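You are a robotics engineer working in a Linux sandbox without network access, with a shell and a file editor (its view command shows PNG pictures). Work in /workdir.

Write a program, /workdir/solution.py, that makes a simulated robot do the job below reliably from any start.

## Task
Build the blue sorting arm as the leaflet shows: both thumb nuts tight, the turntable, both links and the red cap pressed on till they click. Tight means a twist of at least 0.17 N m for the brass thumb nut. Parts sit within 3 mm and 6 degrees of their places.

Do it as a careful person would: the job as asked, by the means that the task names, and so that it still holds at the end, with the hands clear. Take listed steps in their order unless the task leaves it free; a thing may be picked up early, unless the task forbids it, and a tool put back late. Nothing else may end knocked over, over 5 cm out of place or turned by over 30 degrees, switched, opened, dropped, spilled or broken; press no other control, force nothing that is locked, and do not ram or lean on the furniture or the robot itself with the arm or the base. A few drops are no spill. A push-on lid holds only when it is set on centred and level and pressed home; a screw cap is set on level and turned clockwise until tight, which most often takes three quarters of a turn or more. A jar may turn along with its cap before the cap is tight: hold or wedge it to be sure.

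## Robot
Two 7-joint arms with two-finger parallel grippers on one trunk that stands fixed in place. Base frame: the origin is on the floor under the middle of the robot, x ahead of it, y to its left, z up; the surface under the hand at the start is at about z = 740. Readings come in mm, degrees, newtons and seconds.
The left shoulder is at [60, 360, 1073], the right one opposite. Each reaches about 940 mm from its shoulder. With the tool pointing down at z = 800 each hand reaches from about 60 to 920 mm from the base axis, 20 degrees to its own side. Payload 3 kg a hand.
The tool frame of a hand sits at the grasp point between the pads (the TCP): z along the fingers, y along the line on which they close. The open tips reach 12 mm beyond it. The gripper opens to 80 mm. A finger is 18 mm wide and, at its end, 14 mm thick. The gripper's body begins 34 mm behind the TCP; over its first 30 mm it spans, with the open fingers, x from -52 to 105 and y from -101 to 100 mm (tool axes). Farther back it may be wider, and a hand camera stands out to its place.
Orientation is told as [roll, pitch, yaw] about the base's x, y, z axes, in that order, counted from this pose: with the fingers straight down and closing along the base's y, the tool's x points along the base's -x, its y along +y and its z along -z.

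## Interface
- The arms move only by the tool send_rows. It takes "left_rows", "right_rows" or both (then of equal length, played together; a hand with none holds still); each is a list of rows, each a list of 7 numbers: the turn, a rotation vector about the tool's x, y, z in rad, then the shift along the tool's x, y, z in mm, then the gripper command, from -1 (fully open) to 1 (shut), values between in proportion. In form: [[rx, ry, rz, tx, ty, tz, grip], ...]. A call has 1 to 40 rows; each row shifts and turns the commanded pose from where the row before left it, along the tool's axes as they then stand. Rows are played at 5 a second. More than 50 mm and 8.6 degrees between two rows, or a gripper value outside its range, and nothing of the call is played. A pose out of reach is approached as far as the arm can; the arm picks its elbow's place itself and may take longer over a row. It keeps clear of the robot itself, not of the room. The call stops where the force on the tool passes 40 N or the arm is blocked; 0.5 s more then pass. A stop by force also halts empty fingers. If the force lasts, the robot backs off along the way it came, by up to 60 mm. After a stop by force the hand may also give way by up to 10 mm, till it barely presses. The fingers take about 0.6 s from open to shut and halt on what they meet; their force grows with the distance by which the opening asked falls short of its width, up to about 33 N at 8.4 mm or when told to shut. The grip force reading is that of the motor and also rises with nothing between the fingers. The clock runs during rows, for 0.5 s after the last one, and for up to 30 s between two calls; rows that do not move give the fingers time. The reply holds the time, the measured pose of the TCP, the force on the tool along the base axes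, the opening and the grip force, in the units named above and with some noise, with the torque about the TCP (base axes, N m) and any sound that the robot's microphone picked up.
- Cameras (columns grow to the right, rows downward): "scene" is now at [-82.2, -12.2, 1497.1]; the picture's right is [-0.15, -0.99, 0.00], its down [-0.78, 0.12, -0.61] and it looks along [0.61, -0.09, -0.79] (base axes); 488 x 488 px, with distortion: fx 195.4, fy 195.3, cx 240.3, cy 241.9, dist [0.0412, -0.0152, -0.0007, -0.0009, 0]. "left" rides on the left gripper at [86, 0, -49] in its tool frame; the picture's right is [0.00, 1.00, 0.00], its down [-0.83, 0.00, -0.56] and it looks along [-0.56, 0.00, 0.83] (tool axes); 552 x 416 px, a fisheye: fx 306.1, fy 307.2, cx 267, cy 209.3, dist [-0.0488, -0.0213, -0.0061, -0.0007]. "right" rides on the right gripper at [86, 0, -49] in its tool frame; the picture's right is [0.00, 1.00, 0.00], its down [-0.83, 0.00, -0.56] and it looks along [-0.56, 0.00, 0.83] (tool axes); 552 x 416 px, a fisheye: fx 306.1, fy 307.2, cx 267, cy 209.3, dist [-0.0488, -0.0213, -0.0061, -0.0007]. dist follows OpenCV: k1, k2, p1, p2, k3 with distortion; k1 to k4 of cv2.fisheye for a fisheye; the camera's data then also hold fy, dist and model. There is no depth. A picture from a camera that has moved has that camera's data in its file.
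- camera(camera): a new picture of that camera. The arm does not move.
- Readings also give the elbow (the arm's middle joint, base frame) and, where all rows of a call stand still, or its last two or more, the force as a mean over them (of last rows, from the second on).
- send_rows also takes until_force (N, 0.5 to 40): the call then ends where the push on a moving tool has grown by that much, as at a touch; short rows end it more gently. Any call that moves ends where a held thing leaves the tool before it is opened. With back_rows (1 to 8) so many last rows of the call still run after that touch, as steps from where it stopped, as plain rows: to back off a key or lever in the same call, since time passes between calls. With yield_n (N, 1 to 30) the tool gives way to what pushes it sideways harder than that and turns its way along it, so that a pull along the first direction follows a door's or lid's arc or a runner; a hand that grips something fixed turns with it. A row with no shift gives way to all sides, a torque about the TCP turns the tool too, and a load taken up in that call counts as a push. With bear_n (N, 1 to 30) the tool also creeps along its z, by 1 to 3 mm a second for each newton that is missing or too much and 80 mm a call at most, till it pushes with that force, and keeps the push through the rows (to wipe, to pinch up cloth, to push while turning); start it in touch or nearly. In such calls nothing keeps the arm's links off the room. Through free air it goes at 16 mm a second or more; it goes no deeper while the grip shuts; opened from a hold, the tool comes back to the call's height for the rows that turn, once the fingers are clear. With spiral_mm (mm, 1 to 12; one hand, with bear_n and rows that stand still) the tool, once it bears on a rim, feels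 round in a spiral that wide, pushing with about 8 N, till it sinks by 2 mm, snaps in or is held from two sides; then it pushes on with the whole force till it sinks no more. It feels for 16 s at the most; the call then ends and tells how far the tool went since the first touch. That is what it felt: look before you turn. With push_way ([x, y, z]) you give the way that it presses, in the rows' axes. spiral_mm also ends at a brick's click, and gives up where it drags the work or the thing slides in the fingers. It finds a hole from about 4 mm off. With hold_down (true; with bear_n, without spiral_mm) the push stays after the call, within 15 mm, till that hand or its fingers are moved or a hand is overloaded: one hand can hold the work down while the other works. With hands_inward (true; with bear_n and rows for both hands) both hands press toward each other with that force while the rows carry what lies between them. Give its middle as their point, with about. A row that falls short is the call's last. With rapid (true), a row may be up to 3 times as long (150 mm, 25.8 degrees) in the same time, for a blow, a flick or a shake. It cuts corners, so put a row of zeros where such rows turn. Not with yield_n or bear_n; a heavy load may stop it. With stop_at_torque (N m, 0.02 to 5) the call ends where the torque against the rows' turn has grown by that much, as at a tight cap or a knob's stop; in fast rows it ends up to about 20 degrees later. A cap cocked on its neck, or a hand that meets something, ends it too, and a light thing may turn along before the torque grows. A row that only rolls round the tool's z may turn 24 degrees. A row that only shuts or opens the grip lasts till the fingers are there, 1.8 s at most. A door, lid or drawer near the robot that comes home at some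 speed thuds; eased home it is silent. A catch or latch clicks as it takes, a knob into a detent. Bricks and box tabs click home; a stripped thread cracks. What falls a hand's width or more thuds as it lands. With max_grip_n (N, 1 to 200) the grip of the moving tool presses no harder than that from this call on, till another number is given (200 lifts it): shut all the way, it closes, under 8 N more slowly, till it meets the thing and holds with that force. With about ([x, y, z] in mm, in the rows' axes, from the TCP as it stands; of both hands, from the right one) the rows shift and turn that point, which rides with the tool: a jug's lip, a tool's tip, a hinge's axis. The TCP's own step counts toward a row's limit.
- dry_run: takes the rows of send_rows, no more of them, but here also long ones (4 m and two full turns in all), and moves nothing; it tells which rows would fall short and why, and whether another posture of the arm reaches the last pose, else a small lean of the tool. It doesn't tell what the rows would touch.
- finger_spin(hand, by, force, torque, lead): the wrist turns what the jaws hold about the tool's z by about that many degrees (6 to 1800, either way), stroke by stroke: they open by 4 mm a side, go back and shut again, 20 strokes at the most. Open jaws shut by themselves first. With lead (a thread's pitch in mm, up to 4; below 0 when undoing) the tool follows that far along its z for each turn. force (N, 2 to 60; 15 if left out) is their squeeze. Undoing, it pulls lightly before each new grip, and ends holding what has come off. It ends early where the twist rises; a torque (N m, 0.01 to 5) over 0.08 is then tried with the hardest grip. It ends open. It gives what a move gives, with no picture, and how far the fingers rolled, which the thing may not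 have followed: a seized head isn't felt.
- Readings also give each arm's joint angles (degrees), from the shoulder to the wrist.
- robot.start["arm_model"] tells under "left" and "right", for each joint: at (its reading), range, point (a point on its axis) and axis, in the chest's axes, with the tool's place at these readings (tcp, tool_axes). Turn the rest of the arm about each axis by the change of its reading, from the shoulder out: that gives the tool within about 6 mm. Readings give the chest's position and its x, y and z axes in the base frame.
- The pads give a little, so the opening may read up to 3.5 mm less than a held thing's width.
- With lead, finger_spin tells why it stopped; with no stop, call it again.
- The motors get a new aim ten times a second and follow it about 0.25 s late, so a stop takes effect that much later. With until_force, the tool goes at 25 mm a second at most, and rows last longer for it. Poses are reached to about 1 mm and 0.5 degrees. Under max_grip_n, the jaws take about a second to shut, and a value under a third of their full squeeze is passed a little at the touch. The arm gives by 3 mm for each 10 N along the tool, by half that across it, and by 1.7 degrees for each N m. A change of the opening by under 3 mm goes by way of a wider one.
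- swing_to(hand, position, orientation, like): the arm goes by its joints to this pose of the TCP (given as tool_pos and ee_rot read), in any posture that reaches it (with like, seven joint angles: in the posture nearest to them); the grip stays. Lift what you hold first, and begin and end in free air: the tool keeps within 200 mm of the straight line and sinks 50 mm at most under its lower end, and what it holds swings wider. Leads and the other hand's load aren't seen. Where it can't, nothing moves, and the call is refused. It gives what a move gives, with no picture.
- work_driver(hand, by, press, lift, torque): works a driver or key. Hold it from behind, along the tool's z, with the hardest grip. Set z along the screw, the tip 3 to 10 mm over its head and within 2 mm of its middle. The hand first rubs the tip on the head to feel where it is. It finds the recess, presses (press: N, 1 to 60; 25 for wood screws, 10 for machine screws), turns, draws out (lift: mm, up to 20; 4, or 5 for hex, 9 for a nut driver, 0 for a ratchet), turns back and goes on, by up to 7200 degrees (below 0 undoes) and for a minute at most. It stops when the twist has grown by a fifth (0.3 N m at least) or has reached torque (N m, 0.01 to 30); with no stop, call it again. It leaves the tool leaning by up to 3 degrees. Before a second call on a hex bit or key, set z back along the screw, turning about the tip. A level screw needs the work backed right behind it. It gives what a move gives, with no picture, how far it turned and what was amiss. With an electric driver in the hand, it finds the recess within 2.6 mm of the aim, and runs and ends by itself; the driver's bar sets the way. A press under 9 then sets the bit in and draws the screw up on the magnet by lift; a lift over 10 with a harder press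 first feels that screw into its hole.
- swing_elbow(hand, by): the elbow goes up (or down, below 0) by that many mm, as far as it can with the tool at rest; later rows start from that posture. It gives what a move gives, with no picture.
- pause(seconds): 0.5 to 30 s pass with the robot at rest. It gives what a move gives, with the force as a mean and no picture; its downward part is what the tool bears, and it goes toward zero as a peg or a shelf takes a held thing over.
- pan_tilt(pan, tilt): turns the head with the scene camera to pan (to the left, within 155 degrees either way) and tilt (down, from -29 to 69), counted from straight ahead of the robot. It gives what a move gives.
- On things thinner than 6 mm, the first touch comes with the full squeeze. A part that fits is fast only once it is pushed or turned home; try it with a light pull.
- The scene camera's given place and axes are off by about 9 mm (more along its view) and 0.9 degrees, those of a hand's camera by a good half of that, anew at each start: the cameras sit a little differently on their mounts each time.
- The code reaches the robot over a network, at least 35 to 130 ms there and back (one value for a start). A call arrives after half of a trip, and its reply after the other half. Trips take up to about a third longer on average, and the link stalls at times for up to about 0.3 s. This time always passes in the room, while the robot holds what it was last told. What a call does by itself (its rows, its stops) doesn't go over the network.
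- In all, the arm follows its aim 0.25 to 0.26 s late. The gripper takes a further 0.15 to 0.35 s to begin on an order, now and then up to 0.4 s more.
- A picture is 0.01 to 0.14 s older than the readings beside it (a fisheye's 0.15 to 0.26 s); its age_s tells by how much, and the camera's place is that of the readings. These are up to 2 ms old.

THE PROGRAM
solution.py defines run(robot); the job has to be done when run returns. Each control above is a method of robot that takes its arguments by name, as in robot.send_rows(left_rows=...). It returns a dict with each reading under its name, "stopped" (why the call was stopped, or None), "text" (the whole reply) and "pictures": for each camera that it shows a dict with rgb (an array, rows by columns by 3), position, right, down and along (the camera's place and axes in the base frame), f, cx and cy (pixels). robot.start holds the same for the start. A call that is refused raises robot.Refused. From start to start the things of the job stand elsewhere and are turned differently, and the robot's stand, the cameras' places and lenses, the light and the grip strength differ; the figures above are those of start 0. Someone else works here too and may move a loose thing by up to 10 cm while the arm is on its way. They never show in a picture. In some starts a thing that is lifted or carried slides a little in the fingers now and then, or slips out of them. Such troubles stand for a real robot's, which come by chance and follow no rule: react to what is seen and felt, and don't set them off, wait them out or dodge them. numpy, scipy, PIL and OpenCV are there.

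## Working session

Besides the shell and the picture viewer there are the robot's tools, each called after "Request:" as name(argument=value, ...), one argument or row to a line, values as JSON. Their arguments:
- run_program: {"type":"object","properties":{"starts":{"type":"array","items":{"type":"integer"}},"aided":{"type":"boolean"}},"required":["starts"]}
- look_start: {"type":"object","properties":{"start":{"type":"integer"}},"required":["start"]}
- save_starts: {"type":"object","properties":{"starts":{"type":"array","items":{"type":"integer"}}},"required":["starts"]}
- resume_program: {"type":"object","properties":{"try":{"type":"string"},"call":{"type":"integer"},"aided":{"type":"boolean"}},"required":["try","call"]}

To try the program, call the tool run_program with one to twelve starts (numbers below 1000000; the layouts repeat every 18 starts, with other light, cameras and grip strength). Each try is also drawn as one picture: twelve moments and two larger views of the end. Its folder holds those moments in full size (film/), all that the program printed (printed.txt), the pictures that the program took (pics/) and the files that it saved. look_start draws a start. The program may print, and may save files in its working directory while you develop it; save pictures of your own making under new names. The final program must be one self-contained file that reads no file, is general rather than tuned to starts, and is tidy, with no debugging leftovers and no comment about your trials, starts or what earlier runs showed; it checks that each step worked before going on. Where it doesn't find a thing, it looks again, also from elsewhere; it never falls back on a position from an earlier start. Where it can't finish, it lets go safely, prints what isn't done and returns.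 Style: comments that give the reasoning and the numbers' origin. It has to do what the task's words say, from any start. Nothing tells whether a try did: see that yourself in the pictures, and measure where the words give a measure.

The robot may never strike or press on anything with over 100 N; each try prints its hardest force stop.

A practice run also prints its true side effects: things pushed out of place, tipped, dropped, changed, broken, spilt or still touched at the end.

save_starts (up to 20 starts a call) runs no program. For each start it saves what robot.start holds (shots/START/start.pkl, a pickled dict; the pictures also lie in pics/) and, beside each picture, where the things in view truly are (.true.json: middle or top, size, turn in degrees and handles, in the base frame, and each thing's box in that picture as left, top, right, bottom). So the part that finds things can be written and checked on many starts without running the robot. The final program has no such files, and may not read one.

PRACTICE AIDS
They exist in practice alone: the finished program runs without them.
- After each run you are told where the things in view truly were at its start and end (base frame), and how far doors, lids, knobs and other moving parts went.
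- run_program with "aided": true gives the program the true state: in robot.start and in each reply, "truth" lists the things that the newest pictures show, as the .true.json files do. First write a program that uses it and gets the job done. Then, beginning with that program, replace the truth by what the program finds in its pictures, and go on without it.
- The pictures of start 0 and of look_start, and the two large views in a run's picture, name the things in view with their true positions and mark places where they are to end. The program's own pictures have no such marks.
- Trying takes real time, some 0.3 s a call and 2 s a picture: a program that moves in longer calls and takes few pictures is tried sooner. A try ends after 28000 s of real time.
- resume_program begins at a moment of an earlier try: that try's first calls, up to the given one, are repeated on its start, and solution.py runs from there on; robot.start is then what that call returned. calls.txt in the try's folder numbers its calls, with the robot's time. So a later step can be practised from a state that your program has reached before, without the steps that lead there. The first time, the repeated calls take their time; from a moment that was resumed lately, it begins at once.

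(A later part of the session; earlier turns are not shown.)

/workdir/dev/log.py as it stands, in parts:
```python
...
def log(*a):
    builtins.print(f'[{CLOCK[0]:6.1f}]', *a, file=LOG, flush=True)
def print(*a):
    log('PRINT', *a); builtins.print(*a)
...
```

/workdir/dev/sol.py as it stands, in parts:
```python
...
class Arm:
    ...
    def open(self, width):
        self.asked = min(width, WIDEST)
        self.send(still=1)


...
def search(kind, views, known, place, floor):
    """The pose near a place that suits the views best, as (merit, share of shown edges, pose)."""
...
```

```bash
cd /workdir; for r in runs/028_*; do awk -v r=${r: -2} '/== /{name=$0; sub(/.*== /,"",name); sub(/ #.*/,"",name)} /hold v[0-9]+ \[[0-9.]+, /{sub(/.*hold/,""); print r, name, $0}' $r/log.txt; done | sed 's/  */ /g' | cut -c1-150; echo; grep -h "verify v" runs/028*/log.txt | wc -l; cat > dev/q3.py <<'E'
"""verify offsets per part"""
import sys,glob,re,numpy as np,collections
D=collections.defaultdict(list)
for d in sorted(glob.glob(f'/workdir/runs/{sys.argv[1]}_*')):
    for l in open(d+'/log.txt'):
        if '] == ' in l: name=l.split('== ')[1].split(' #')[0].replace('left ','').replace('right ',''); mates=False
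        if 'PRINT' in l: name='x'
        m=re.search(r'verify v\d+ (\w+) (\S+) \[([^\]]*)\]',l)
        if m and m[1]=='True':
            v=np.array(m[3].split(),float)
            D[name+(' raised' if 'nut' in name and v[2]>4.5 else '')].append(np.r_[v,float(m[2])])
np.set_printoptions(precision=1,suppress=True,linewidth=200)
for k,v in D.items():
    v=np.array(v); print(f'{k:16}',len(v),'z',np.sort(v[:,2])[[0,1,len(v)//2,-2,-1]] if len(v)>2 else v[:,2],'xy max %.1f'%np.hypot(v[:,0],v[:,1]).max(),'tilt max %.1f'%np.hypot(v[:,3],v[:,4]).max(),'share min %.2f'%v[:,6].min())
E
python3 dev/q3.py 028
```

```text
21 right thumb nut v40 [0.77, 0.77, 0.77] change [ 0.4 0.5 -0.4 0. 4.5 -0. ] err [ 0.4 0.6 -0.3] tilt 4/4 yaw 120/216
22 right side plate v57 [0.68, 0.68, 0.67] change [ 0.3 0. -2.2 1.1 -2.4 0. ] err [0.7 0.6 0.9] tilt 3/1 yaw 0/0
22 bridge v89 [0.73, 0.73, 0.73] change [ 0.1 -0.2 5.1 0.4 1.6 -0.1] err [0.3 0.5 0.1] tilt 2/2 yaw 0/180
22 left link v110 [0.88, 0.88, 0.88] change [ 2.4 -0.1 6.6 0.3 5.9 -0.3] err [ 0.2 -0.2 -0.1] tilt 6/90 yaw -0/-88
23 right small servo v105 [0.73, 0.73, 0.59] change [-1. 0. -1.2 -0.1 0.5 1.1] err [ 0.9 0.6 -0.4] tilt 1/90 yaw 178/88
24 forearm v115 [0.61, 0.54, 0.61] change [-2.7 -0. -0.2 -1.4 1.1 0. ] err [-3.6 0.5 -0.2] tilt 2/2 yaw -1/-1
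24 red cap v122 [0.63, 0.63, 0.63] change [-1.1 0.4 -1.5 -0.9 -4.8 0.2] err [ 0.5 0.7 -1. ] tilt 5/1 yaw 180/60
25 large servo v42 [0.51, 0.48, 0.42] change [-2.6 0.2 1.6 0.9 0.4 0.3] err [ 2.2 -0.3 -0. ] tilt 1/2 yaw -1/0
25 left small servo v98 [0.62, 0.63, 0.43] change [ -5.1 0.3 18.1 1.6 -42.3 2.9] err [-0.4 2.2 -0.9] tilt 42/143 yaw -4/268
26 left small servo v74 [0.68, 0.51, 0.57] change [ 1.3 0.3 -1.8 0. -0.3 -0.7] err [0.3 0.3 0.5] tilt 0/89 yaw 1/-89
26 electromagnet v99 [0.82, 0.82, 0.79] change [-1.1 -0. -0.7 0. -3.1 -0. ] err [ 0. -0.1 -0.9] tilt 3/1 yaw -90/-18
28 left link v147 [0.93, 0.93, 0.85] change [ 1.7 0.1 -2.4 -0. 7. 0.2] err [-0.4 0.4 -0. ] tilt 7/90 yaw 0/-89
28 red cap v178 [0.75, 0.75, 0.75] change [-2.7 0.1 1.2 0. 1.4 -0. ] err [ 1.2 1.9 -0.2] tilt 179/178 yaw -120/218
28 red cap v235 [0.62, 0.62, 0.54] change [-0.4 0.2 0.1 0.3 -3.2 0.3] err [-0.3 0.3 0.6] tilt 111/112 yaw 150/-31
29 right side plate v53 [0.71, 0.71, 0.53] change [ 0.1 0. -2.3 0.9 -1.4 0.7] err [0.5 0.4 0.7] tilt 2/1 yaw -179/2
29 left side plate v60 [0.78, 0.78, 0.78] change [ 0.9 0.3 -1.9 -0.1 -0.3 0.2] err [ 0. -0.1 0.7] tilt 1/0 yaw -178/2
29 right small servo v67 [0.7, 0.59, 0.68] change [-0.5 0.3 0.9 -0.5 3.6 -0.7] err [-0.1 -0.1 -0.3] tilt 4/93 yaw -177/92
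29 right link v86 [0.93, 0.93, 0.93] change [-1.9 -0.1 -1.5 -0.1 -0.7 1.1] err [ 0.3 -0.2 0.3] tilt 1/90 yaw 0/91
29 left link v100 [0.94, 0.94, 0.94] change [ 0.8 -0. 0.3 0.1 3.8 -0.1] err [ 0.6 0.2 -0.8] tilt 4/90 yaw 0/-90
29 left link v113 [0.9, 0.9, 0.79] change [ 1.9 -0. -5.6 -0.1 9.5 0.2] err [ 0.1 1.3 -0.1] tilt 9/90 yaw 0/-90
29 left link v116 [0.94, 0.9, 0.9] change [ 1.5 -0. -2.8 0.1 10. -0.2] err [ 0.5 0.7 -0.5] tilt 10/90 yaw -0/270
29 left link v119 [0.97, 0.97, 0.97] change [ 1.6 -0. -2.6 0.1 12.6 0. ] err [1.7 0.2 0.1] tilt 13/90 yaw 0/-90
29 left link v122 [0.95, 0.95, 0.95] change [ 0.3 -0. -3.5 0. 9.1 -0. ] err [ 0. 1.2 -0.1] tilt 9/90 yaw 0/-90
29 left link v132 [0.93, 0.93, 0.91] change [ 5.2 0.2 -1.5 -0. 0.9 -0.3] err [ 0.5 -0. -0.4] tilt 1/90 yaw 2/-88
30 left small servo v70 [0.6, 0.46, 0.45] change [ 1.6 0.1 -2.9 0.1 0.5 0.6] err [-0.1 1.8 1.2] tilt 1/90 yaw -1/269
30 left small servo v74 [0.65, 0.68, 0.54] change [-2. -0.2 1.6 0.2 -1.3 1. ] err [0.1 0.3 0.1] tilt 1/91 yaw -1/270
34 large servo v34 [0.68, 0.58, 0.62] change [-1.3 0. 0. 0.6 -2.3 0.8] err [-0.6 -0.2 -1.2] tilt 3/0 yaw -1/0
34 right side plate v79 [0.71, 0.71, 0.71] change [-0.6 0.3 -2.1 -1. -1.3 -0.1] err [ 0.1 -0.4 0.6] tilt 2/1 yaw 1/1
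34 left link v135 [0.83, 0.83, 0.77] change [ 0.3 0. -3.8 0.2 11.9 -0.4] err [ 0.3 0.7 -0.5] tilt 12/90 yaw 1/269
34 left link v141 [0.8, 0.81, 0.8] change [-0.4 0.6 3.6 -0. 0. -2.7] err [-0.1 1. 0.3] tilt 0/90 yaw 2/269
34 left link v149 [0.81, 0.81, 0.83] change [ 4.3 -0.2 -1.2 0.1 4.7 -0.3] err [ 0.4 0.9 -0.4] tilt 4/90 yaw -0/268
34 left link v156 [0.83, 0.83, 0.76] change [ 0.9 0.3 -6.1 0.1 16.8 -0.9] err [ 0.2 0.1 -1. ] tilt 17/91 yaw 1/269
35 left small servo v78 [0.72, 0.56, 0.62] change [ 1.7 0.2 -1.4 0.1 0.3 0.2] err [0.4 2.2 1.8] tilt 0/90 yaw -2/269
35 red cap v161 [0.54, 0.37, 0.38] change [ 0. -0. -0. -0. 0. 0.] err [-1. 0.3 -3.2] tilt 0/2 yaw -1/208

232
large servo      12 z [-1.5 -1.1  0.   0.6  0.7] xy max 2.2 tilt max 2.8 share min 0.67
clamp plate      12 z [-0.   0.   0.6  1.9  2.2] xy max 1.1 tilt max 1.7 share min 0.72
thumb nut raised 24 z [5.7 5.9 6.5 7.  7. ] xy max 1.2 tilt max 2.9 share min 0.73
thumb nut        24 z [-1.  -0.4  0.4  1.   3.7] xy max 0.9 tilt max 2.9 share min 0.78
turntable        12 z [0.1 0.2 0.7 1.  1.1] xy max 1.2 tilt max 1.6 share min 0.73
side plate       24 z [-2.4 -1.9  0.6  1.9  2.1] xy max 3.2 tilt max 4.0 share min 0.62
small servo      25 z [0.1 0.2 0.8 1.7 2.2] xy max 2.3 tilt max 2.5 share min 0.65
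bridge           12 z [0.4 0.6 1.3 1.7 1.7] xy max 3.5 tilt max 2.9 share min 0.78
link             45 z [-0.   0.2  0.8  2.5  2.8] xy max 2.9 tilt max 2.6 share min 0.69
electromagnet    10 z [-0.3 -0.2  0.9  1.3  1.3] xy max 1.6 tilt max 1.5 share min 0.73
wooden head      10 z [0.5 0.6 1.2 1.5 1.7] xy max 1.4 tilt max 1.4 share min 0.80
forearm          9 z [0.2 0.3 0.7 1.4 1.4] xy max 1.4 tilt max 1.7 share min 0.72
red cap          13 z [-0.4 -0.2  0.4  0.8  0.9] xy max 1.3 tilt max 1.4 share min 0.66
```

```bash
cd /workdir && wc src/*.py && cat build.sh && cat src/00* src/10* src/20* 2>/dev/null | head -c 29000
```

```text
   277   1542  12026 src/10_geometry.py
   265   2032  14322 src/20_kit.py
   247   1489  12498 src/30_arm.py
   174   1203   9875 src/40_room.py
   232   1594  12438 src/50_camera.py
   164   1230   9708 src/55_find.py
   311   2020  16961 src/60_eyes.py
   136    891   7526 src/70_grips.py
   124    904   7367 src/75_plan.py
   270   1494  12377 src/80_job.py
  2200  14399 115098 total
#!/bin/sh
# ./build.sh [extra dev files]  -> solution.py (and dev/sol.py for offline use)
cd /workdir
python3 - "$@" <<'P'
import glob,sys
body='\n\n\n'.join(open(f).read().strip('\n') for f in sorted(glob.glob('src/*.py')))+'\n'
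open('dev/sol.py','w').write(body)
open('solution.py','w').write(body+''.join('\n\n'+open(f).read() for f in sys.argv[1:]))
P
python3 -m py_compile solution.py
"""Build the blue sorting arm as its leaflet shows.

The hand cameras are first calibrated on the kit's base.  Then each part, in the leaflet's order,
is found and measured by fitting its model to the pictures, carried with a grip that is clear at
both ends, felt into its place, and looked at again.  A part that lies the wrong way up is first
set down the right way; one that slid, fell or did not go home is found and fitted anew.

Lengths are in mm, angles in degrees, forces in N.  A pose is a 4 x 4 matrix in the base frame.
"""
import collections
import functools
import itertools
import math

import cv2
import numpy as np
from scipy.spatial import ConvexHull, cKDTree
from scipy.spatial.transform import Rotation


class Trouble(Exception):
    """An attempt has failed; after a fresh look another may succeed."""


# --------------------------------------------------------------------------------------------
# Poses
# --------------------------------------------------------------------------------------------

X, Y, Z = np.eye(3)
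SAME = np.eye(4)


def norm(v):
    return np.linalg.norm(v, axis=-1)


def unit(v):
    v = np.asarray(v, float)
    return v / (norm(v)[..., None] + 1e-12)


def angle(a, b):
    return np.degrees(np.arccos(np.clip((unit(a) * unit(b)).sum(-1), -1, 1)))


def bearing(v):
    return np.degrees(np.arctan2(v[..., 1], v[..., 0]))


def frame(axes=None, place=(0, 0, 0)):
    pose = np.eye(4)
    if axes is not None:
        pose[:3, :3] = axes
    pose[:3, 3] = place
    return pose


def shift(*place):
    return frame(None, place if len(place) == 3 else place[0])


def spin(axis, degrees, about=(0, 0, 0)):
    axes = Rotation.from_rotvec(unit(axis) * math.radians(degrees)).as_matrix()
    return frame(axes, about - axes @ about)


def align(a, b, about=(0, 0, 0)):
    """The smallest turn that takes direction a to b."""
    axis = np.cross(unit(a), unit(b))
    if norm(axis) < 1e-6:
        axis = np.cross(a, X if abs(unit(a)[0]) < 0.9 else Y)
    return spin(axis, angle(a, b), about)


def inv(pose):
    return frame(pose[:3, :3].T, -pose[:3, :3].T @ pose[:3, 3])


def apply(pose, points):
    return np.asarray(points) @ pose[:3, :3].T + pose[:3, 3]


def moved(poses, points):
    """Points under many poses at once."""
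    return points @ poses[..., :3, :3].swapaxes(-1, -2) + poses[..., None, :3, 3]


def twist(v):
    """Pose from a shift and a rotation vector (rad); untwist is the reverse."""
    return frame(Rotation.from_rotvec(v[3:]).as_matrix(), v[:3])


def untwist(pose):
    return np.r_[pose[:3, 3], Rotation.from_matrix(pose[:3, :3]).as_rotvec()]


def apart(a, b, point=(0, 0, 0)):
    """Distance (of a point that rides with them) and angle between two poses."""
    cosine = (np.trace(a[:3, :3].T @ b[:3, :3]) - 1) / 2
    return norm(apply(a, point) - apply(b, point)), math.degrees(math.acos(np.clip(cosine, -1, 1)))


def between(a, b, step, turn=8.0):
    """Poses on the straight way from a to b, without a, at most step mm and turn degrees apart."""
    way = untwist(inv(a) @ b)
    count = max(1, math.ceil(max(norm(way[:3]) / step, math.degrees(norm(way[3:])) / turn)))
    return [a @ twist(way * k / count) for k in range(1, count + 1)]


# --------------------------------------------------------------------------------------------
# Shapes: unions of convex prisms with holes
# --------------------------------------------------------------------------------------------

class Solid:
    """A convex body between two outlines.  Paint only adds edges and colour to a face."""

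    def __init__(self, low, high, colour=None, holes=(), smooth=False, paint=False):
        self.low, self.high, self.colour = low, high, colour
        self.holes, self.smooth, self.paint = holes, smooth, paint
        self.corners = np.vstack([low, high])
        end = np.cross(low[1] - low[0], low[2] - low[1])
        normals = unit(np.vstack([np.cross(np.roll(low, -1, 0) - low, high - low), end, end]))
        on = np.vstack([low, low[:1], high[:1]])
        normals *= np.sign(((on - self.corners.mean(0)) * normals).sum(1))[:, None]
        self.planes = np.c_[normals, (normals * on).sum(1)]

    def edges(self, step):
        """Points along the edges, each with the edge's direction."""
        found = [np.zeros((0, 6))]
        if self.smooth:
            for ring in (self.low, self.high):
                middle = ring.mean(0)
                u, v = ring[0] - middle, ring[len(ring) // 4] - middle
                count = max(8, round(2 * math.pi * norm(u) / step))
                a = (np.arange(count)[:, None] + 0.5) * 2 * math.pi / count
                found.append(np.c_[middle + u * np.cos(a) + v * np.sin(a),
                                   unit(v * np.cos(a) - u * np.sin(a))])
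            return np.vstack(found)
        ends = np.vstack([np.roll(self.low, -1, 0), np.roll(self.high, -1, 0), self.high])
        for a, b in zip(np.vstack([self.low, self.high, self.low]), ends):
            count = max(round(norm(b - a) / step), int(norm(b - a) > 2.2))
            along = (np.arange(count)[:, None] + 0.5) / max(count, 1)
            found.append(np.c_[a + (b - a) * along, np.tile(unit(b - a), (count, 1))])
        return np.vstack(found)

    def outline(self):
        """Corners, with points between them on long edges, which a fisheye bends."""
        return np.vstack([self.corners, self.edges(15.0)[:, :3]])

    def skin(self, step):
        """Points on all faces and edges."""
        def spread(a, b):
            count = math.ceil(np.max(norm(b - a)) / step) + 1
            return np.linspace(a, b, count).reshape(-1, 3)

        rims = [spread(ring, np.roll(ring, -1, 0)) for ring in (self.low, self.high)]
        return np.vstack([spread(*rims)] + [spread(rim, rim.mean(0) + 0 * rim) for rim in rims])


def prism(outline, start, end, axis='z', colour=None, **more):
    """An outline drawn out along an axis: (x, y) along z, (x, z) along y."""
    order = {'z': [0, 1, 2], 'y': [0, 2, 1]}[axis]
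    low, high = (np.c_[outline, np.full(len(outline), float(h))][:, order] for h in (start, end))
    return Solid(low, high, colour, **more)


def box(xs, ys, zs, colour=None, **more):
    """Each extent is a pair of limits, or a width about zero."""
    (x0, x1), (y0, y1), zs = (sorted(v) if np.ndim(v) else (-v / 2, v / 2) for v in (xs, ys, zs))
    return prism([(x0, y0), (x1, y0), (x1, y1), (x0, y1)], *zs, 'z', colour, **more)


def rod(diameter, start, end, colour=None, at=(0, 0), axis='z', **more):
    a = np.linspace(0, 2 * math.pi, 24 if diameter > 12 else 12, endpoint=False)
    ring = np.c_[np.cos(a), np.sin(a)] * diameter / 2 + at
    return prism(ring, start, end, axis, colour, smooth=True, **more)


def around(middle, width):
    return middle - width / 2, middle + width / 2


def thin(points, cell):
    """One point of each cell of a grid."""
    return points[np.unique(np.round(points / cell).astype(int), axis=0, return_index=True)[1]]


class Shape:
    """Solids together, with what the cameras and the collision tests need of them.

    step: the spacing of points on its edges.  contrast: the slope, in grey levels a pixel, from
    which an edge counts in full; grain makes slopes of up to 3.
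    """

    def __init__(self, solids, step=2.0, contrast=10):
        self.solids, self.step, self.contrast = solids, step, contrast
        self.bodies = [s for s in solids if not s.paint]
        self.holes = [(i, hole) for i, body in enumerate(self.bodies) for hole in body.holes]
        every = self.bodies + [hole for _, hole in self.holes]
        self.planes = np.vstack([s.planes for s in every])
        self.first = np.cumsum([0] + [len(s.planes) for s in every])[:-1]
        self.sign = np.where(np.arange(len(self.planes)) < sum(len(s.planes) for s in self.bodies), 1, -1)
        self.corners = np.vstack([s.corners for s in self.bodies])
        self.low, self.high = self.corners.min(0), self.corners.max(0)
        self.middle = (self.low + self.high) / 2
        self.radius = norm(self.corners - self.middle).max()

    def inside(self, points):
        within = np.maximum.reduceat(points @ self.planes[:, :3].T - self.planes[:, 3], self.first, 1) < 1e-6
        for j, (i, _) in enumerate(self.holes, len(self.bodies)):
            within[:, i] &= ~within[:, j]
        return within[:, :len(self.bodies)].any(1)

    def hides(self, points, eye, slack=0.2):
        """Which points the shape hides from the eye; slack keeps it from hiding its own skin."""
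        gap = self.planes[:, 3] - slack * self.sign - points @ self.planes[:, :3].T
        rate = (eye - points) @ self.planes[:, :3].T + 1e-9
        cut = gap / rate
        enter = np.maximum(np.maximum.reduceat(np.where(rate < 0, cut, -1e9), self.first, 1), 0)
        leave = np.minimum(np.minimum.reduceat(np.where(rate > 0, cut, 1e9), self.first, 1), 1)
        hit = enter < leave
        for j, (i, _) in enumerate(self.holes, len(self.bodies)):
            hit[:, i] &= (enter[:, j] > enter[:, i]) | (leave[:, j] < leave[:, i])
        return hit[:, :len(self.bodies)].any(1)

    def edges(self):
        """True edges only: a small ring round a seam between flush solids lies just half inside."""
        found = []
        a = np.arange(24)[:, None] * math.pi / 12 + 0.1
        for solid in self.solids + [hole for _, hole in self.holes]:
            edge = solid.edges(self.step)
            u = unit(np.cross(edge[:, 3:], (0.31, 0.53, 0.79)))[:, None]
            ring = edge[:, None, :3] + 0.45 * (u * np.cos(a) + np.cross(edge[:, None, 3:], u) * np.sin(a))
            count = self.inside(ring.reshape(-1, 3)).reshape(-1, 24).sum(1)
            found.append(edge[solid.paint | ((count % 24 > 0) & (abs(count - 12) > 1))])
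        return np.vstack(found)

    def shafts(self):
        """Points along the axes of the round bodies, with direction and radius."""
        found = [np.zeros((0, 7))]
        for body in self.bodies:
            if body.smooth:
                a, b = body.low.mean(0), body.high.mean(0)
                count = max(1, round(norm(b - a) / self.step))
                points = a + (b - a) * (np.arange(count)[:, None] + 0.5) / count
                found.append(np.c_[points, np.tile([*unit(b - a), norm(body.low[0] - a)], (count, 1))])
        return np.vstack(found)

    def lines(self, eye):
        """The edges, and the outlines of the round bodies as seen from the eye."""
        middle, axis, radius = self.shafts[:, :3], self.shafts[:, 3:6], self.shafts[:, 6:]
        out = eye - middle
        out -= axis * (out * axis).sum(1, keepdims=True)
        near = np.minimum(radius / (norm(out)[:, None] + 1e-9), 1)
        side = np.cross(axis, unit(out)) * np.sqrt(1 - near ** 2)
        return np.vstack([self.edges] + [np.c_[middle + radius * (unit(out) * near + k * side), axis]
                                         for k in (1, -1)])

    def aspects(self):
        """Directions all round the shape; for each, 64 of the lines seen from there, and their full count."""
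        k = np.arange(200) + 0.5
        ways = np.c_[np.sqrt(1 - (k / 100 - 1) ** 2)[:, None] * np.c_[np.cos(2.4 * k), np.sin(2.4 * k)], k / 100 - 1]
        seen = [lines[~self.hides(lines[:, :3], eye)]
                for eye in self.middle + ways * (200 + self.radius) for lines in [self.lines(eye)]]
        return (ways, np.array([s[np.linspace(0, len(s) - 1, 64).astype(int)] for s in seen]),
                np.array([len(s) for s in seen]))

    def cloud(self):
        """Points on the surface, dense along the edges, for collision tests.  Slabs add edges only."""
        faces = [thin(s.skin(3.0), 5.0) for s in self.bodies if np.sort(np.ptp(s.corners, axis=0))[1] < 100]
        edges = [s.edges(2.5)[:, :3] for s in self.bodies]
        return thin(np.vstack([self.corners] + edges + faces), 1.6)
# --------------------------------------------------------------------------------------------
# The kit.  Sizes were measured in close pictures of the parts.  Each part is drawn as it stands
# in the finished arm, with its origin underneath: x runs from the rest post to the large servo,
# y along the two studs.
# --------------------------------------------------------------------------------------------

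TABLE = 740.0   # from the task
MAT = 9.0       # thickness of the board on which the kit is laid out
BOTH = (1, -1)

BASE = Shape([box((-130, 60), 150, (0, 8), 'white'),
              box(around(10, 48.7), 28.6, (8, 21), 'white', holes=[box(around(10, 41), 21.4, (8, 21))]),
              *[rod(13.8, 8, 44, 'white', (0, 56 * k)) for k in BOTH],
              *[rod(6, 44, 60, 'steel', (0, 56 * k)) for k in BOTH],
              rod(11.8, 8, 55, 'white', (-110, 0)),
              rod(27, 55, 65.5, 'white', (-110, 0), holes=[rod(21, 59, 65.5, None, (-110, 0))])], 3.0)


def slotted_rack(x, y, size, slot):
    return box(around(x, size[0]), around(y, size[1]), (0, size[2]), 'wood',
               holes=[box(around(x, slot[0]), around(y, slot[1]), (0, size[2]))])


# The board and its racks, about the place where the base stands on it.
BOARD = Shape([box((-200, 130), 680, (-MAT, 0), 'board')], 10.0)
RACKS = Shape([*[slotted_rack(60, y, (59.5, 16.3, 11.6), (50.7, 7.7)) for y in (300, 245)],
               *[slotted_rack(75, y, (29.2, 17.2, 19.7), (20.8, 8.6)) for y in (185, 135)],
               *[box(around(-155, 50), around(235 + 35 * k, 7.7), (0, 8), 'wood') for k in BOTH],
               box(around(-20, 21.5), around(-235, 36), (0, 8), 'wood'),
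               *[box(around(90, 21.5), around(-235 + 38 * k, 8), (0, 65), 'wood',
                     holes=[box(around(90, 8), around(-235 + 38 * k, 8), (58, 65))]) for k in BOTH]], 3.0)

# What stands round the board, with some margin: a wall on the right, a cloth and a binder on the left.
SURROUNDS = [box((-1500, 600), (-900, -635), (-800, 1500)), box((-35, 225), (525, 785), (-MAT, 50)),
             box((275, 600), (710, 850), (-MAT, 330))]

# The leaflet, about the middle of its foot; it leans back by 30 degrees.
LEAFLET = Shape([box((0, 3), 424, (0, 340), 'white')], 10.0)
LEAFLET_LEAN = spin(Y, 30)


class Kind:
    """A kind of part.

    spins: into how many equal steps its symmetry about z divides a turn (12 stands for round).
    flips: whether it is the same upside down.
    holds: where the pads can take it: (point, closing axis, width, cost).
    """

    def __init__(self, name, colour, solids, holds, spins=1, flips=False, **looks):
        self.name, self.colour, self.holds = name, colour, holds
        self.shape, self.round = Shape(solids, **looks), spins == 12
        overs = [SAME, spin(Y, 180, self.shape.middle)] if flips else [SAME]
        self.alike = np.array([over @ spin(Z, 360 * k / spins) for over in overs for k in range(spins)])

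    def centre(self):
        """Centre of gravity; steel weighs about six times as much as the plastics."""
        mass = [ConvexHull(s.corners).volume * (6 if s.colour == 'steel' else 1) for s in self.shape.bodies]
        return np.average([s.corners.mean(0) for s in self.shape.bodies], axis=0, weights=mass)

    def rests(self):
        """The poses in which the part lies still on the plane z = 0, the upright one first."""
        found = []
        planes = ConvexHull(self.shape.corners).equations
        for down in planes[np.argsort(planes[:, 2]), :3]:
            if self.round:
                down = np.array([math.hypot(*down[:2]), 0, down[2]])
            if any(angle(self.alike[:, :3, :3] @ down, -pose[2, :3]).min() < 12 for pose in found):
                continue
            pose = self.grounded(align(down, -Z))
            if self.footing(pose) > 0.1 * apply(pose, self.centre)[2]:
                found.append(pose)
        return found

    def lies(self):
        """The poses in which it may be found, and their lean: at rest, or propped on an edge, at any yaw."""
        most = min(54, 900 / self.shape.radius)   # the board's edge props a small part more steeply
        leans = [(0, 0), *itertools.product(np.linspace(0, most, round(most / 18) + 1)[1:], range(0, 360, 60))]
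        poses = [self.grounded(spin(spin(Z, toward)[:3, 0], lean) @ rest)
                 for rest in self.rests for lean, toward in leans]
        yaws = np.array([spin(Z, yaw) for yaw in range(0, 360, 10)])
        return ((yaws[:, None] @ np.array(poses)).reshape(-1, 4, 4),
                np.tile([lean for lean, _ in leans], len(yaws) * len(self.rests)))

    def marrow(self):
        """Points inside the solids that have the part's main colour."""
        points = np.random.default_rng(0).uniform(self.shape.low, self.shape.high, (4000, 3))
        return points[Shape([s for s in self.shape.bodies if s.colour == self.colour]).inside(points)][:24]

    def grounded(self, pose):
        """The pose moved so that the centre of gravity is over the origin and the part touches z = 0."""
        centre = apply(pose, self.centre)
        return shift(-centre[0], -centre[1], -apply(pose, self.shape.corners)[:, 2].min()) @ pose

    def footing(self, pose):
        """How far the centre of gravity lies within the footprint of a grounded pose."""
        corners = apply(pose, self.shape.corners)
        feet = corners[corners[:, 2] < 0.5, :2]
        return -ConvexHull(np.vstack([feet + d for d in 0.01 * np.eye(3, 2)])).equations[:, 2].max()

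    def steepness(self, pose):
        """By how many degrees the part's axis is off upright."""
        return angle(self.alike[:, :3, 2] @ pose[:3, :3].T, Z).min()

    def rolled(self, pose):
        """A round part's pose, turned about its axis so that its y is level, as in its rests."""
        return pose @ spin(Z, bearing(-pose[2, :3])) if self.round else pose

    def levelled(self, pose):
        """The pose tipped about the centre of gravity to the nearest rest."""
        pose = self.rolled(pose)
        downs = np.array([pose[:3, :3] @ same[:3, :3] @ -rest[2, :3] for rest in self.rests for same in self.alike])
        return align(downs[downs[:, 2].argmin()], -Z, apply(pose, self.centre)) @ pose

    def nearest(self, pose, to):
        """Of the poses that put the part just where pose does, the one most like another."""
        options = pose @ self.alike
        best = options[np.argmax((options[:, :3, :3] * to[:3, :3]).sum((1, 2)))]
        if self.round:
            turn = best[:3, :3].T @ to[:3, :3]
            best = best @ spin(Z, math.degrees(math.atan2(turn[1, 0] - turn[0, 1], turn[0, 0] + turn[1, 1])))
        return best


SERVO = Kind('large servo', 'black',
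             [box((-10, 30), 20, (0, 36), 'black'), box((-17, 37), 20, (27, 29.5), 'black'),
              rod(11, 36, 41, 'black'), box(6, 6, (41, 47.5), 'brass'),
              *[box((-8, 28), (10 * k, 10.3 * k), (2, 12), 'red', paint=True) for k in BOTH]],
             [((10, 0, 28), Y, 20, 0), ((10, 0, 18), Y, 20, 0.5), ((10, 0, 14), X, 40, 1),
              ((10, 0, 28.2), X, 54, 1), ((19, 0, 18), Z, 36, 2)])

PLATE = Kind('clamp plate', 'white',
             [box(36, 136, (0, 5), 'white', holes=[rod(14, 0, 5), *[rod(6.7, 0, 5, None, (0, 56 * k)) for k in BOTH]])],
             [((0, 0, 2.5), X, 36, 0), ((0, 20.5, 2.5), X, 36, 0.5), ((0, 40, 2.5), X, 36, 1.5),
              ((8, 25, 2.5), Z, 5, 3)], spins=2, flips=True, step=3.0)

NUT = Kind('thumb nut', 'brass',
           [rod(d, *zs, 'brass', holes=[rod(6.3, *zs)]) for d, zs in ((14.5, (0, 4.6)), (24.5, (4.6, 14.2)))],
           [((0, 0, 9.4), Y, 24.5, 0), ((0, 0, 7), Z, 14.2, 3)], spins=12)

TURNTABLE = Kind('turntable', 'blue',
                 [box(55.7, 84, (0, 6), 'blue', holes=[box(6.5, 6.5, (0, 6))]),
                  *[box(55.7, around(32 * k, 12.5), (6, 20), 'blue', holes=[box(49, around(32 * k, 5.8), (6, 20))])
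                    for k in BOTH]],
                 [((0, 0, 3), X, 56, 0), ((0, 32, 10), X, 56, 3), ((0, 32, 15), Y, 12.8, 3),
                  ((18, 0, 3), Z, 6, 4)], spins=2, step=3.0)

SIDE = Kind('side plate', 'blue',
            [box(48, 5, (0, 17.6), 'blue'), *[box((7 * k, 24 * k), 5, (17.6, 47), 'blue') for k in BOTH],
             *[box((7 * k, 17.8 * k), 5, (47, 57.5), 'blue') for k in BOTH]],
            [((0, 0, 38), X, 48, 0), ((0, 0, 28), X, 48, 0.3), ((15.5, 0, 40), Y, 5, 1.5)], spins=2)

SMALL = Kind('small servo', 'black',
             [box(12.8, (-15.7, 11.2), (0, 28.5), 'black'),
              *[box((6.4 * k, 11.3 * k), (2.9 * j, 5.4 * j), (0, 28.5), 'white') for k in BOTH for j in BOTH],
              rod(11.5, 11.2, 15.3, 'black', (0, 22), 'y'), box(5.7, (15.3, 20.7), around(22, 5.7), 'brass')],
             [((0, -11.5, 20), X, 13, 0), ((0, -11.5, 12), X, 13, 0.5), ((0, 2.5, 22), Y, 36.8, 1.5),
              ((0, 0, 14), X, 23, 2), ((0, -3, 14.3), Z, 28.8, 2)])

BRIDGE = Kind('bridge', 'blue',
              [box(48, 79, (0, 5), 'blue', holes=[box(37, around(32 * k, 6), (0, 5)) for k in BOTH]),
               box(10, 30, (5, 17), 'blue')],
              [((0, 0, 12), X, 10, 0), ((0, 0, 12), Y, 30, 0.5), ((0, 0, 2.5), X, 48, 1.5),
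               ((15, 0, 2.5), Z, 5, 4)], spins=2, step=3.0)

# The link is pressed on at its hole, so a grip costs the more the farther it is from there.
LINK = Kind('link', 'blue',
            [box(18, 6, (0, 71), 'blue', holes=[prism([(-3.4, 5.6), (3.4, 5.6), (3.4, 12.4), (-3.4, 12.4)], -3, 3, 'y')]),
             *[prism([(2.7 * k, 71), (9 * k, 71), (9 * k, 84), (5.7 * k, 84)], -3, 3, 'y', 'blue') for k in BOTH]],
            [*[((0, 0, z), Y, 6, z / 20 - 2) for z in (46, 52, 60)],
             *[((0, 0, z), X, 18, z / 12) for z in (12, 24, 36, 48, 60)]], spins=2)

MAGNET = Kind('electromagnet', 'steel', [rod(20, 0, 20, 'steel'), rod(5, 20, 62.5, 'steel')],
              [((0, 0, 34), Y, 5, 0), ((0, 0, 44), Y, 5, 0.5), ((0, 0, 13), Y, 20, 0)],
              spins=12)

HEAD = Kind('wooden head', 'orange', [box(26, 26, (0, 30), 'orange', holes=[rod(6.2, 0, 30)])],
            [((0, 0, 20), Y, 26, 0), ((0, 0, 14), Y, 26, 0.2), ((4, 0, 15), Z, 30, 3)], spins=4, flips=True)

FOREARM = Kind('forearm', 'blue',
               [box(30, 28, (0, 4.5), 'blue', holes=[rod(6.5, 0, 4.5)]), box((60, 70), 20, (24.5, 32), 'blue'),
                *[prism([(15, 0), (117, 46), (117, 59), (15, 10)], 10 * k, 14 * k, 'y', 'blue') for k in BOTH],
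                rod(4.5, -62, 62, 'steel', (109.7, 52), 'y')],
               [((65, 0, 28.5), Y, 28, 0), ((80, 0, 36), Y, 28, 0.5), ((48, 0, 20.5), Y, 28, 1)], step=3.0)

# The gloss on the cap's dome must not pass for the hole in its underside, hence the high contrast.
CAP = Kind('red cap', 'red', [rod(15.7, 0, 12.7, 'red', holes=[rod(5.5, 0, 10)])],
           [((0, 0, 7), Y, 16, 0), ((0, 0, 6.5), Z, 13.4, 3)], spins=12, contrast=26)


class Thing:
    """A shape at a pose; the pose is None while it is not known."""

    def __init__(self, shape, pose=None):
        self.shape, self.pose = shape, pose

    @property
    def middle(self):
        return apply(self.pose, self.shape.middle)

    @property
    def bottom(self):
        return apply(self.pose, self.shape.corners)[:, 2].min()

    @property
    def marks(self):
        """A few points spread over its edges."""
        return apply(self.pose, thin(self.shape.edges[:, :3], self.shape.radius / 3))


class Part(Thing):
    """One part and how it is fitted.

    place: its pose on the base; rack: its pose on the board as the kit is laid out, if it has one.
    way, lead: the direction in which it goes home, and for how far it is guided on that way.
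    mates: the parts that decide where it goes, since they have some play on the base.
    thread: how much of the way it has to be screwed.
    """

    def __init__(self, kind, place, lead, mates=(), rack=None, way=-Z, clicks=False, side=0, thread=0):
        super().__init__(kind.shape)
        self.kind, self.place, self.lead, self.mates = kind, place, lead, mates
        self.rack, self.way, self.clicks, self.thread = rack, way, clicks, thread
        self.name = ('', 'left ', 'right ')[side] + kind.name
        self.fitted = False     # it sits in its place
        self.fast = False       # it has clicked, and must not be pulled at again
        self.balked = False     # it would not go in
        self.last_seen = None   # where to look first when its pose is not known
        self.missing = False    # it has been sought in vain

    @property
    def leeway(self):
        """By what factor its miss may seem too large: pictures err by a millimetre, and a click tells more."""
        return 2.2 if self.fast else 1.3

    def lose(self, place=None):
        self.last_seen = self.middle if place is None else place
        self.pose, self.fitted, self.missing = None, False, False


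def leaflet_steps():
    """The parts in the leaflet's order.  Heights add up from the sizes above."""
    def facing(k):
        return spin(Z, 0 if k > 0 else 180)

    servo = Part(SERVO, shift(0, 0, 8), 13)
    plate = Part(PLATE, shift(0, 0, 44), 17, rack=shift(-155, 235, 8))
    nuts = [Part(NUT, shift(0, 56 * k, 49), 12, side=k, thread=6) for k in BOTH]
    turntable = Part(TURNTABLE, shift(0, 0, 50), 6, [servo], clicks=True)
    sides = [Part(SIDE, shift(0, 32 * k, 56), 14, [turntable], shift(60, y, 0), side=k)
             for k, y in ((-1, 245), (1, 300))]
    smalls = [Part(SMALL, shift(0, 32 * k, 74) @ facing(k), 40, [side], shift(-20, y, 0) @ facing(k), side=k)
              for k, y, side in zip((-1, 1), (215, 290), sides)]
    bridge = Part(BRIDGE, shift(0, 0, 103), 11, sides)
    links = [Part(LINK, shift(0, 51.3 * k, 86.3), 6, [small], shift(75, y, 0), -k * Y, True, k)
             for k, y, small in zip((-1, 1), (135, 185), smalls)]
    magnet = Part(MAGNET, shift(-110, 0, 59.5), 7)
    head = Part(HEAD, shift(-110, 0, 79), 43, [magnet])
    forearm = Part(FOREARM, shift(-110, 0, 109), 13, [magnet], shift(-20, -235, 8))
    cap = Part(CAP, shift(-110, 0, 115), 7.5, [magnet], clicks=True)
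    return [servo, plate, *nuts, turntable, *sides, *smalls, bridge, *links, magnet, head, forearm, cap]
```

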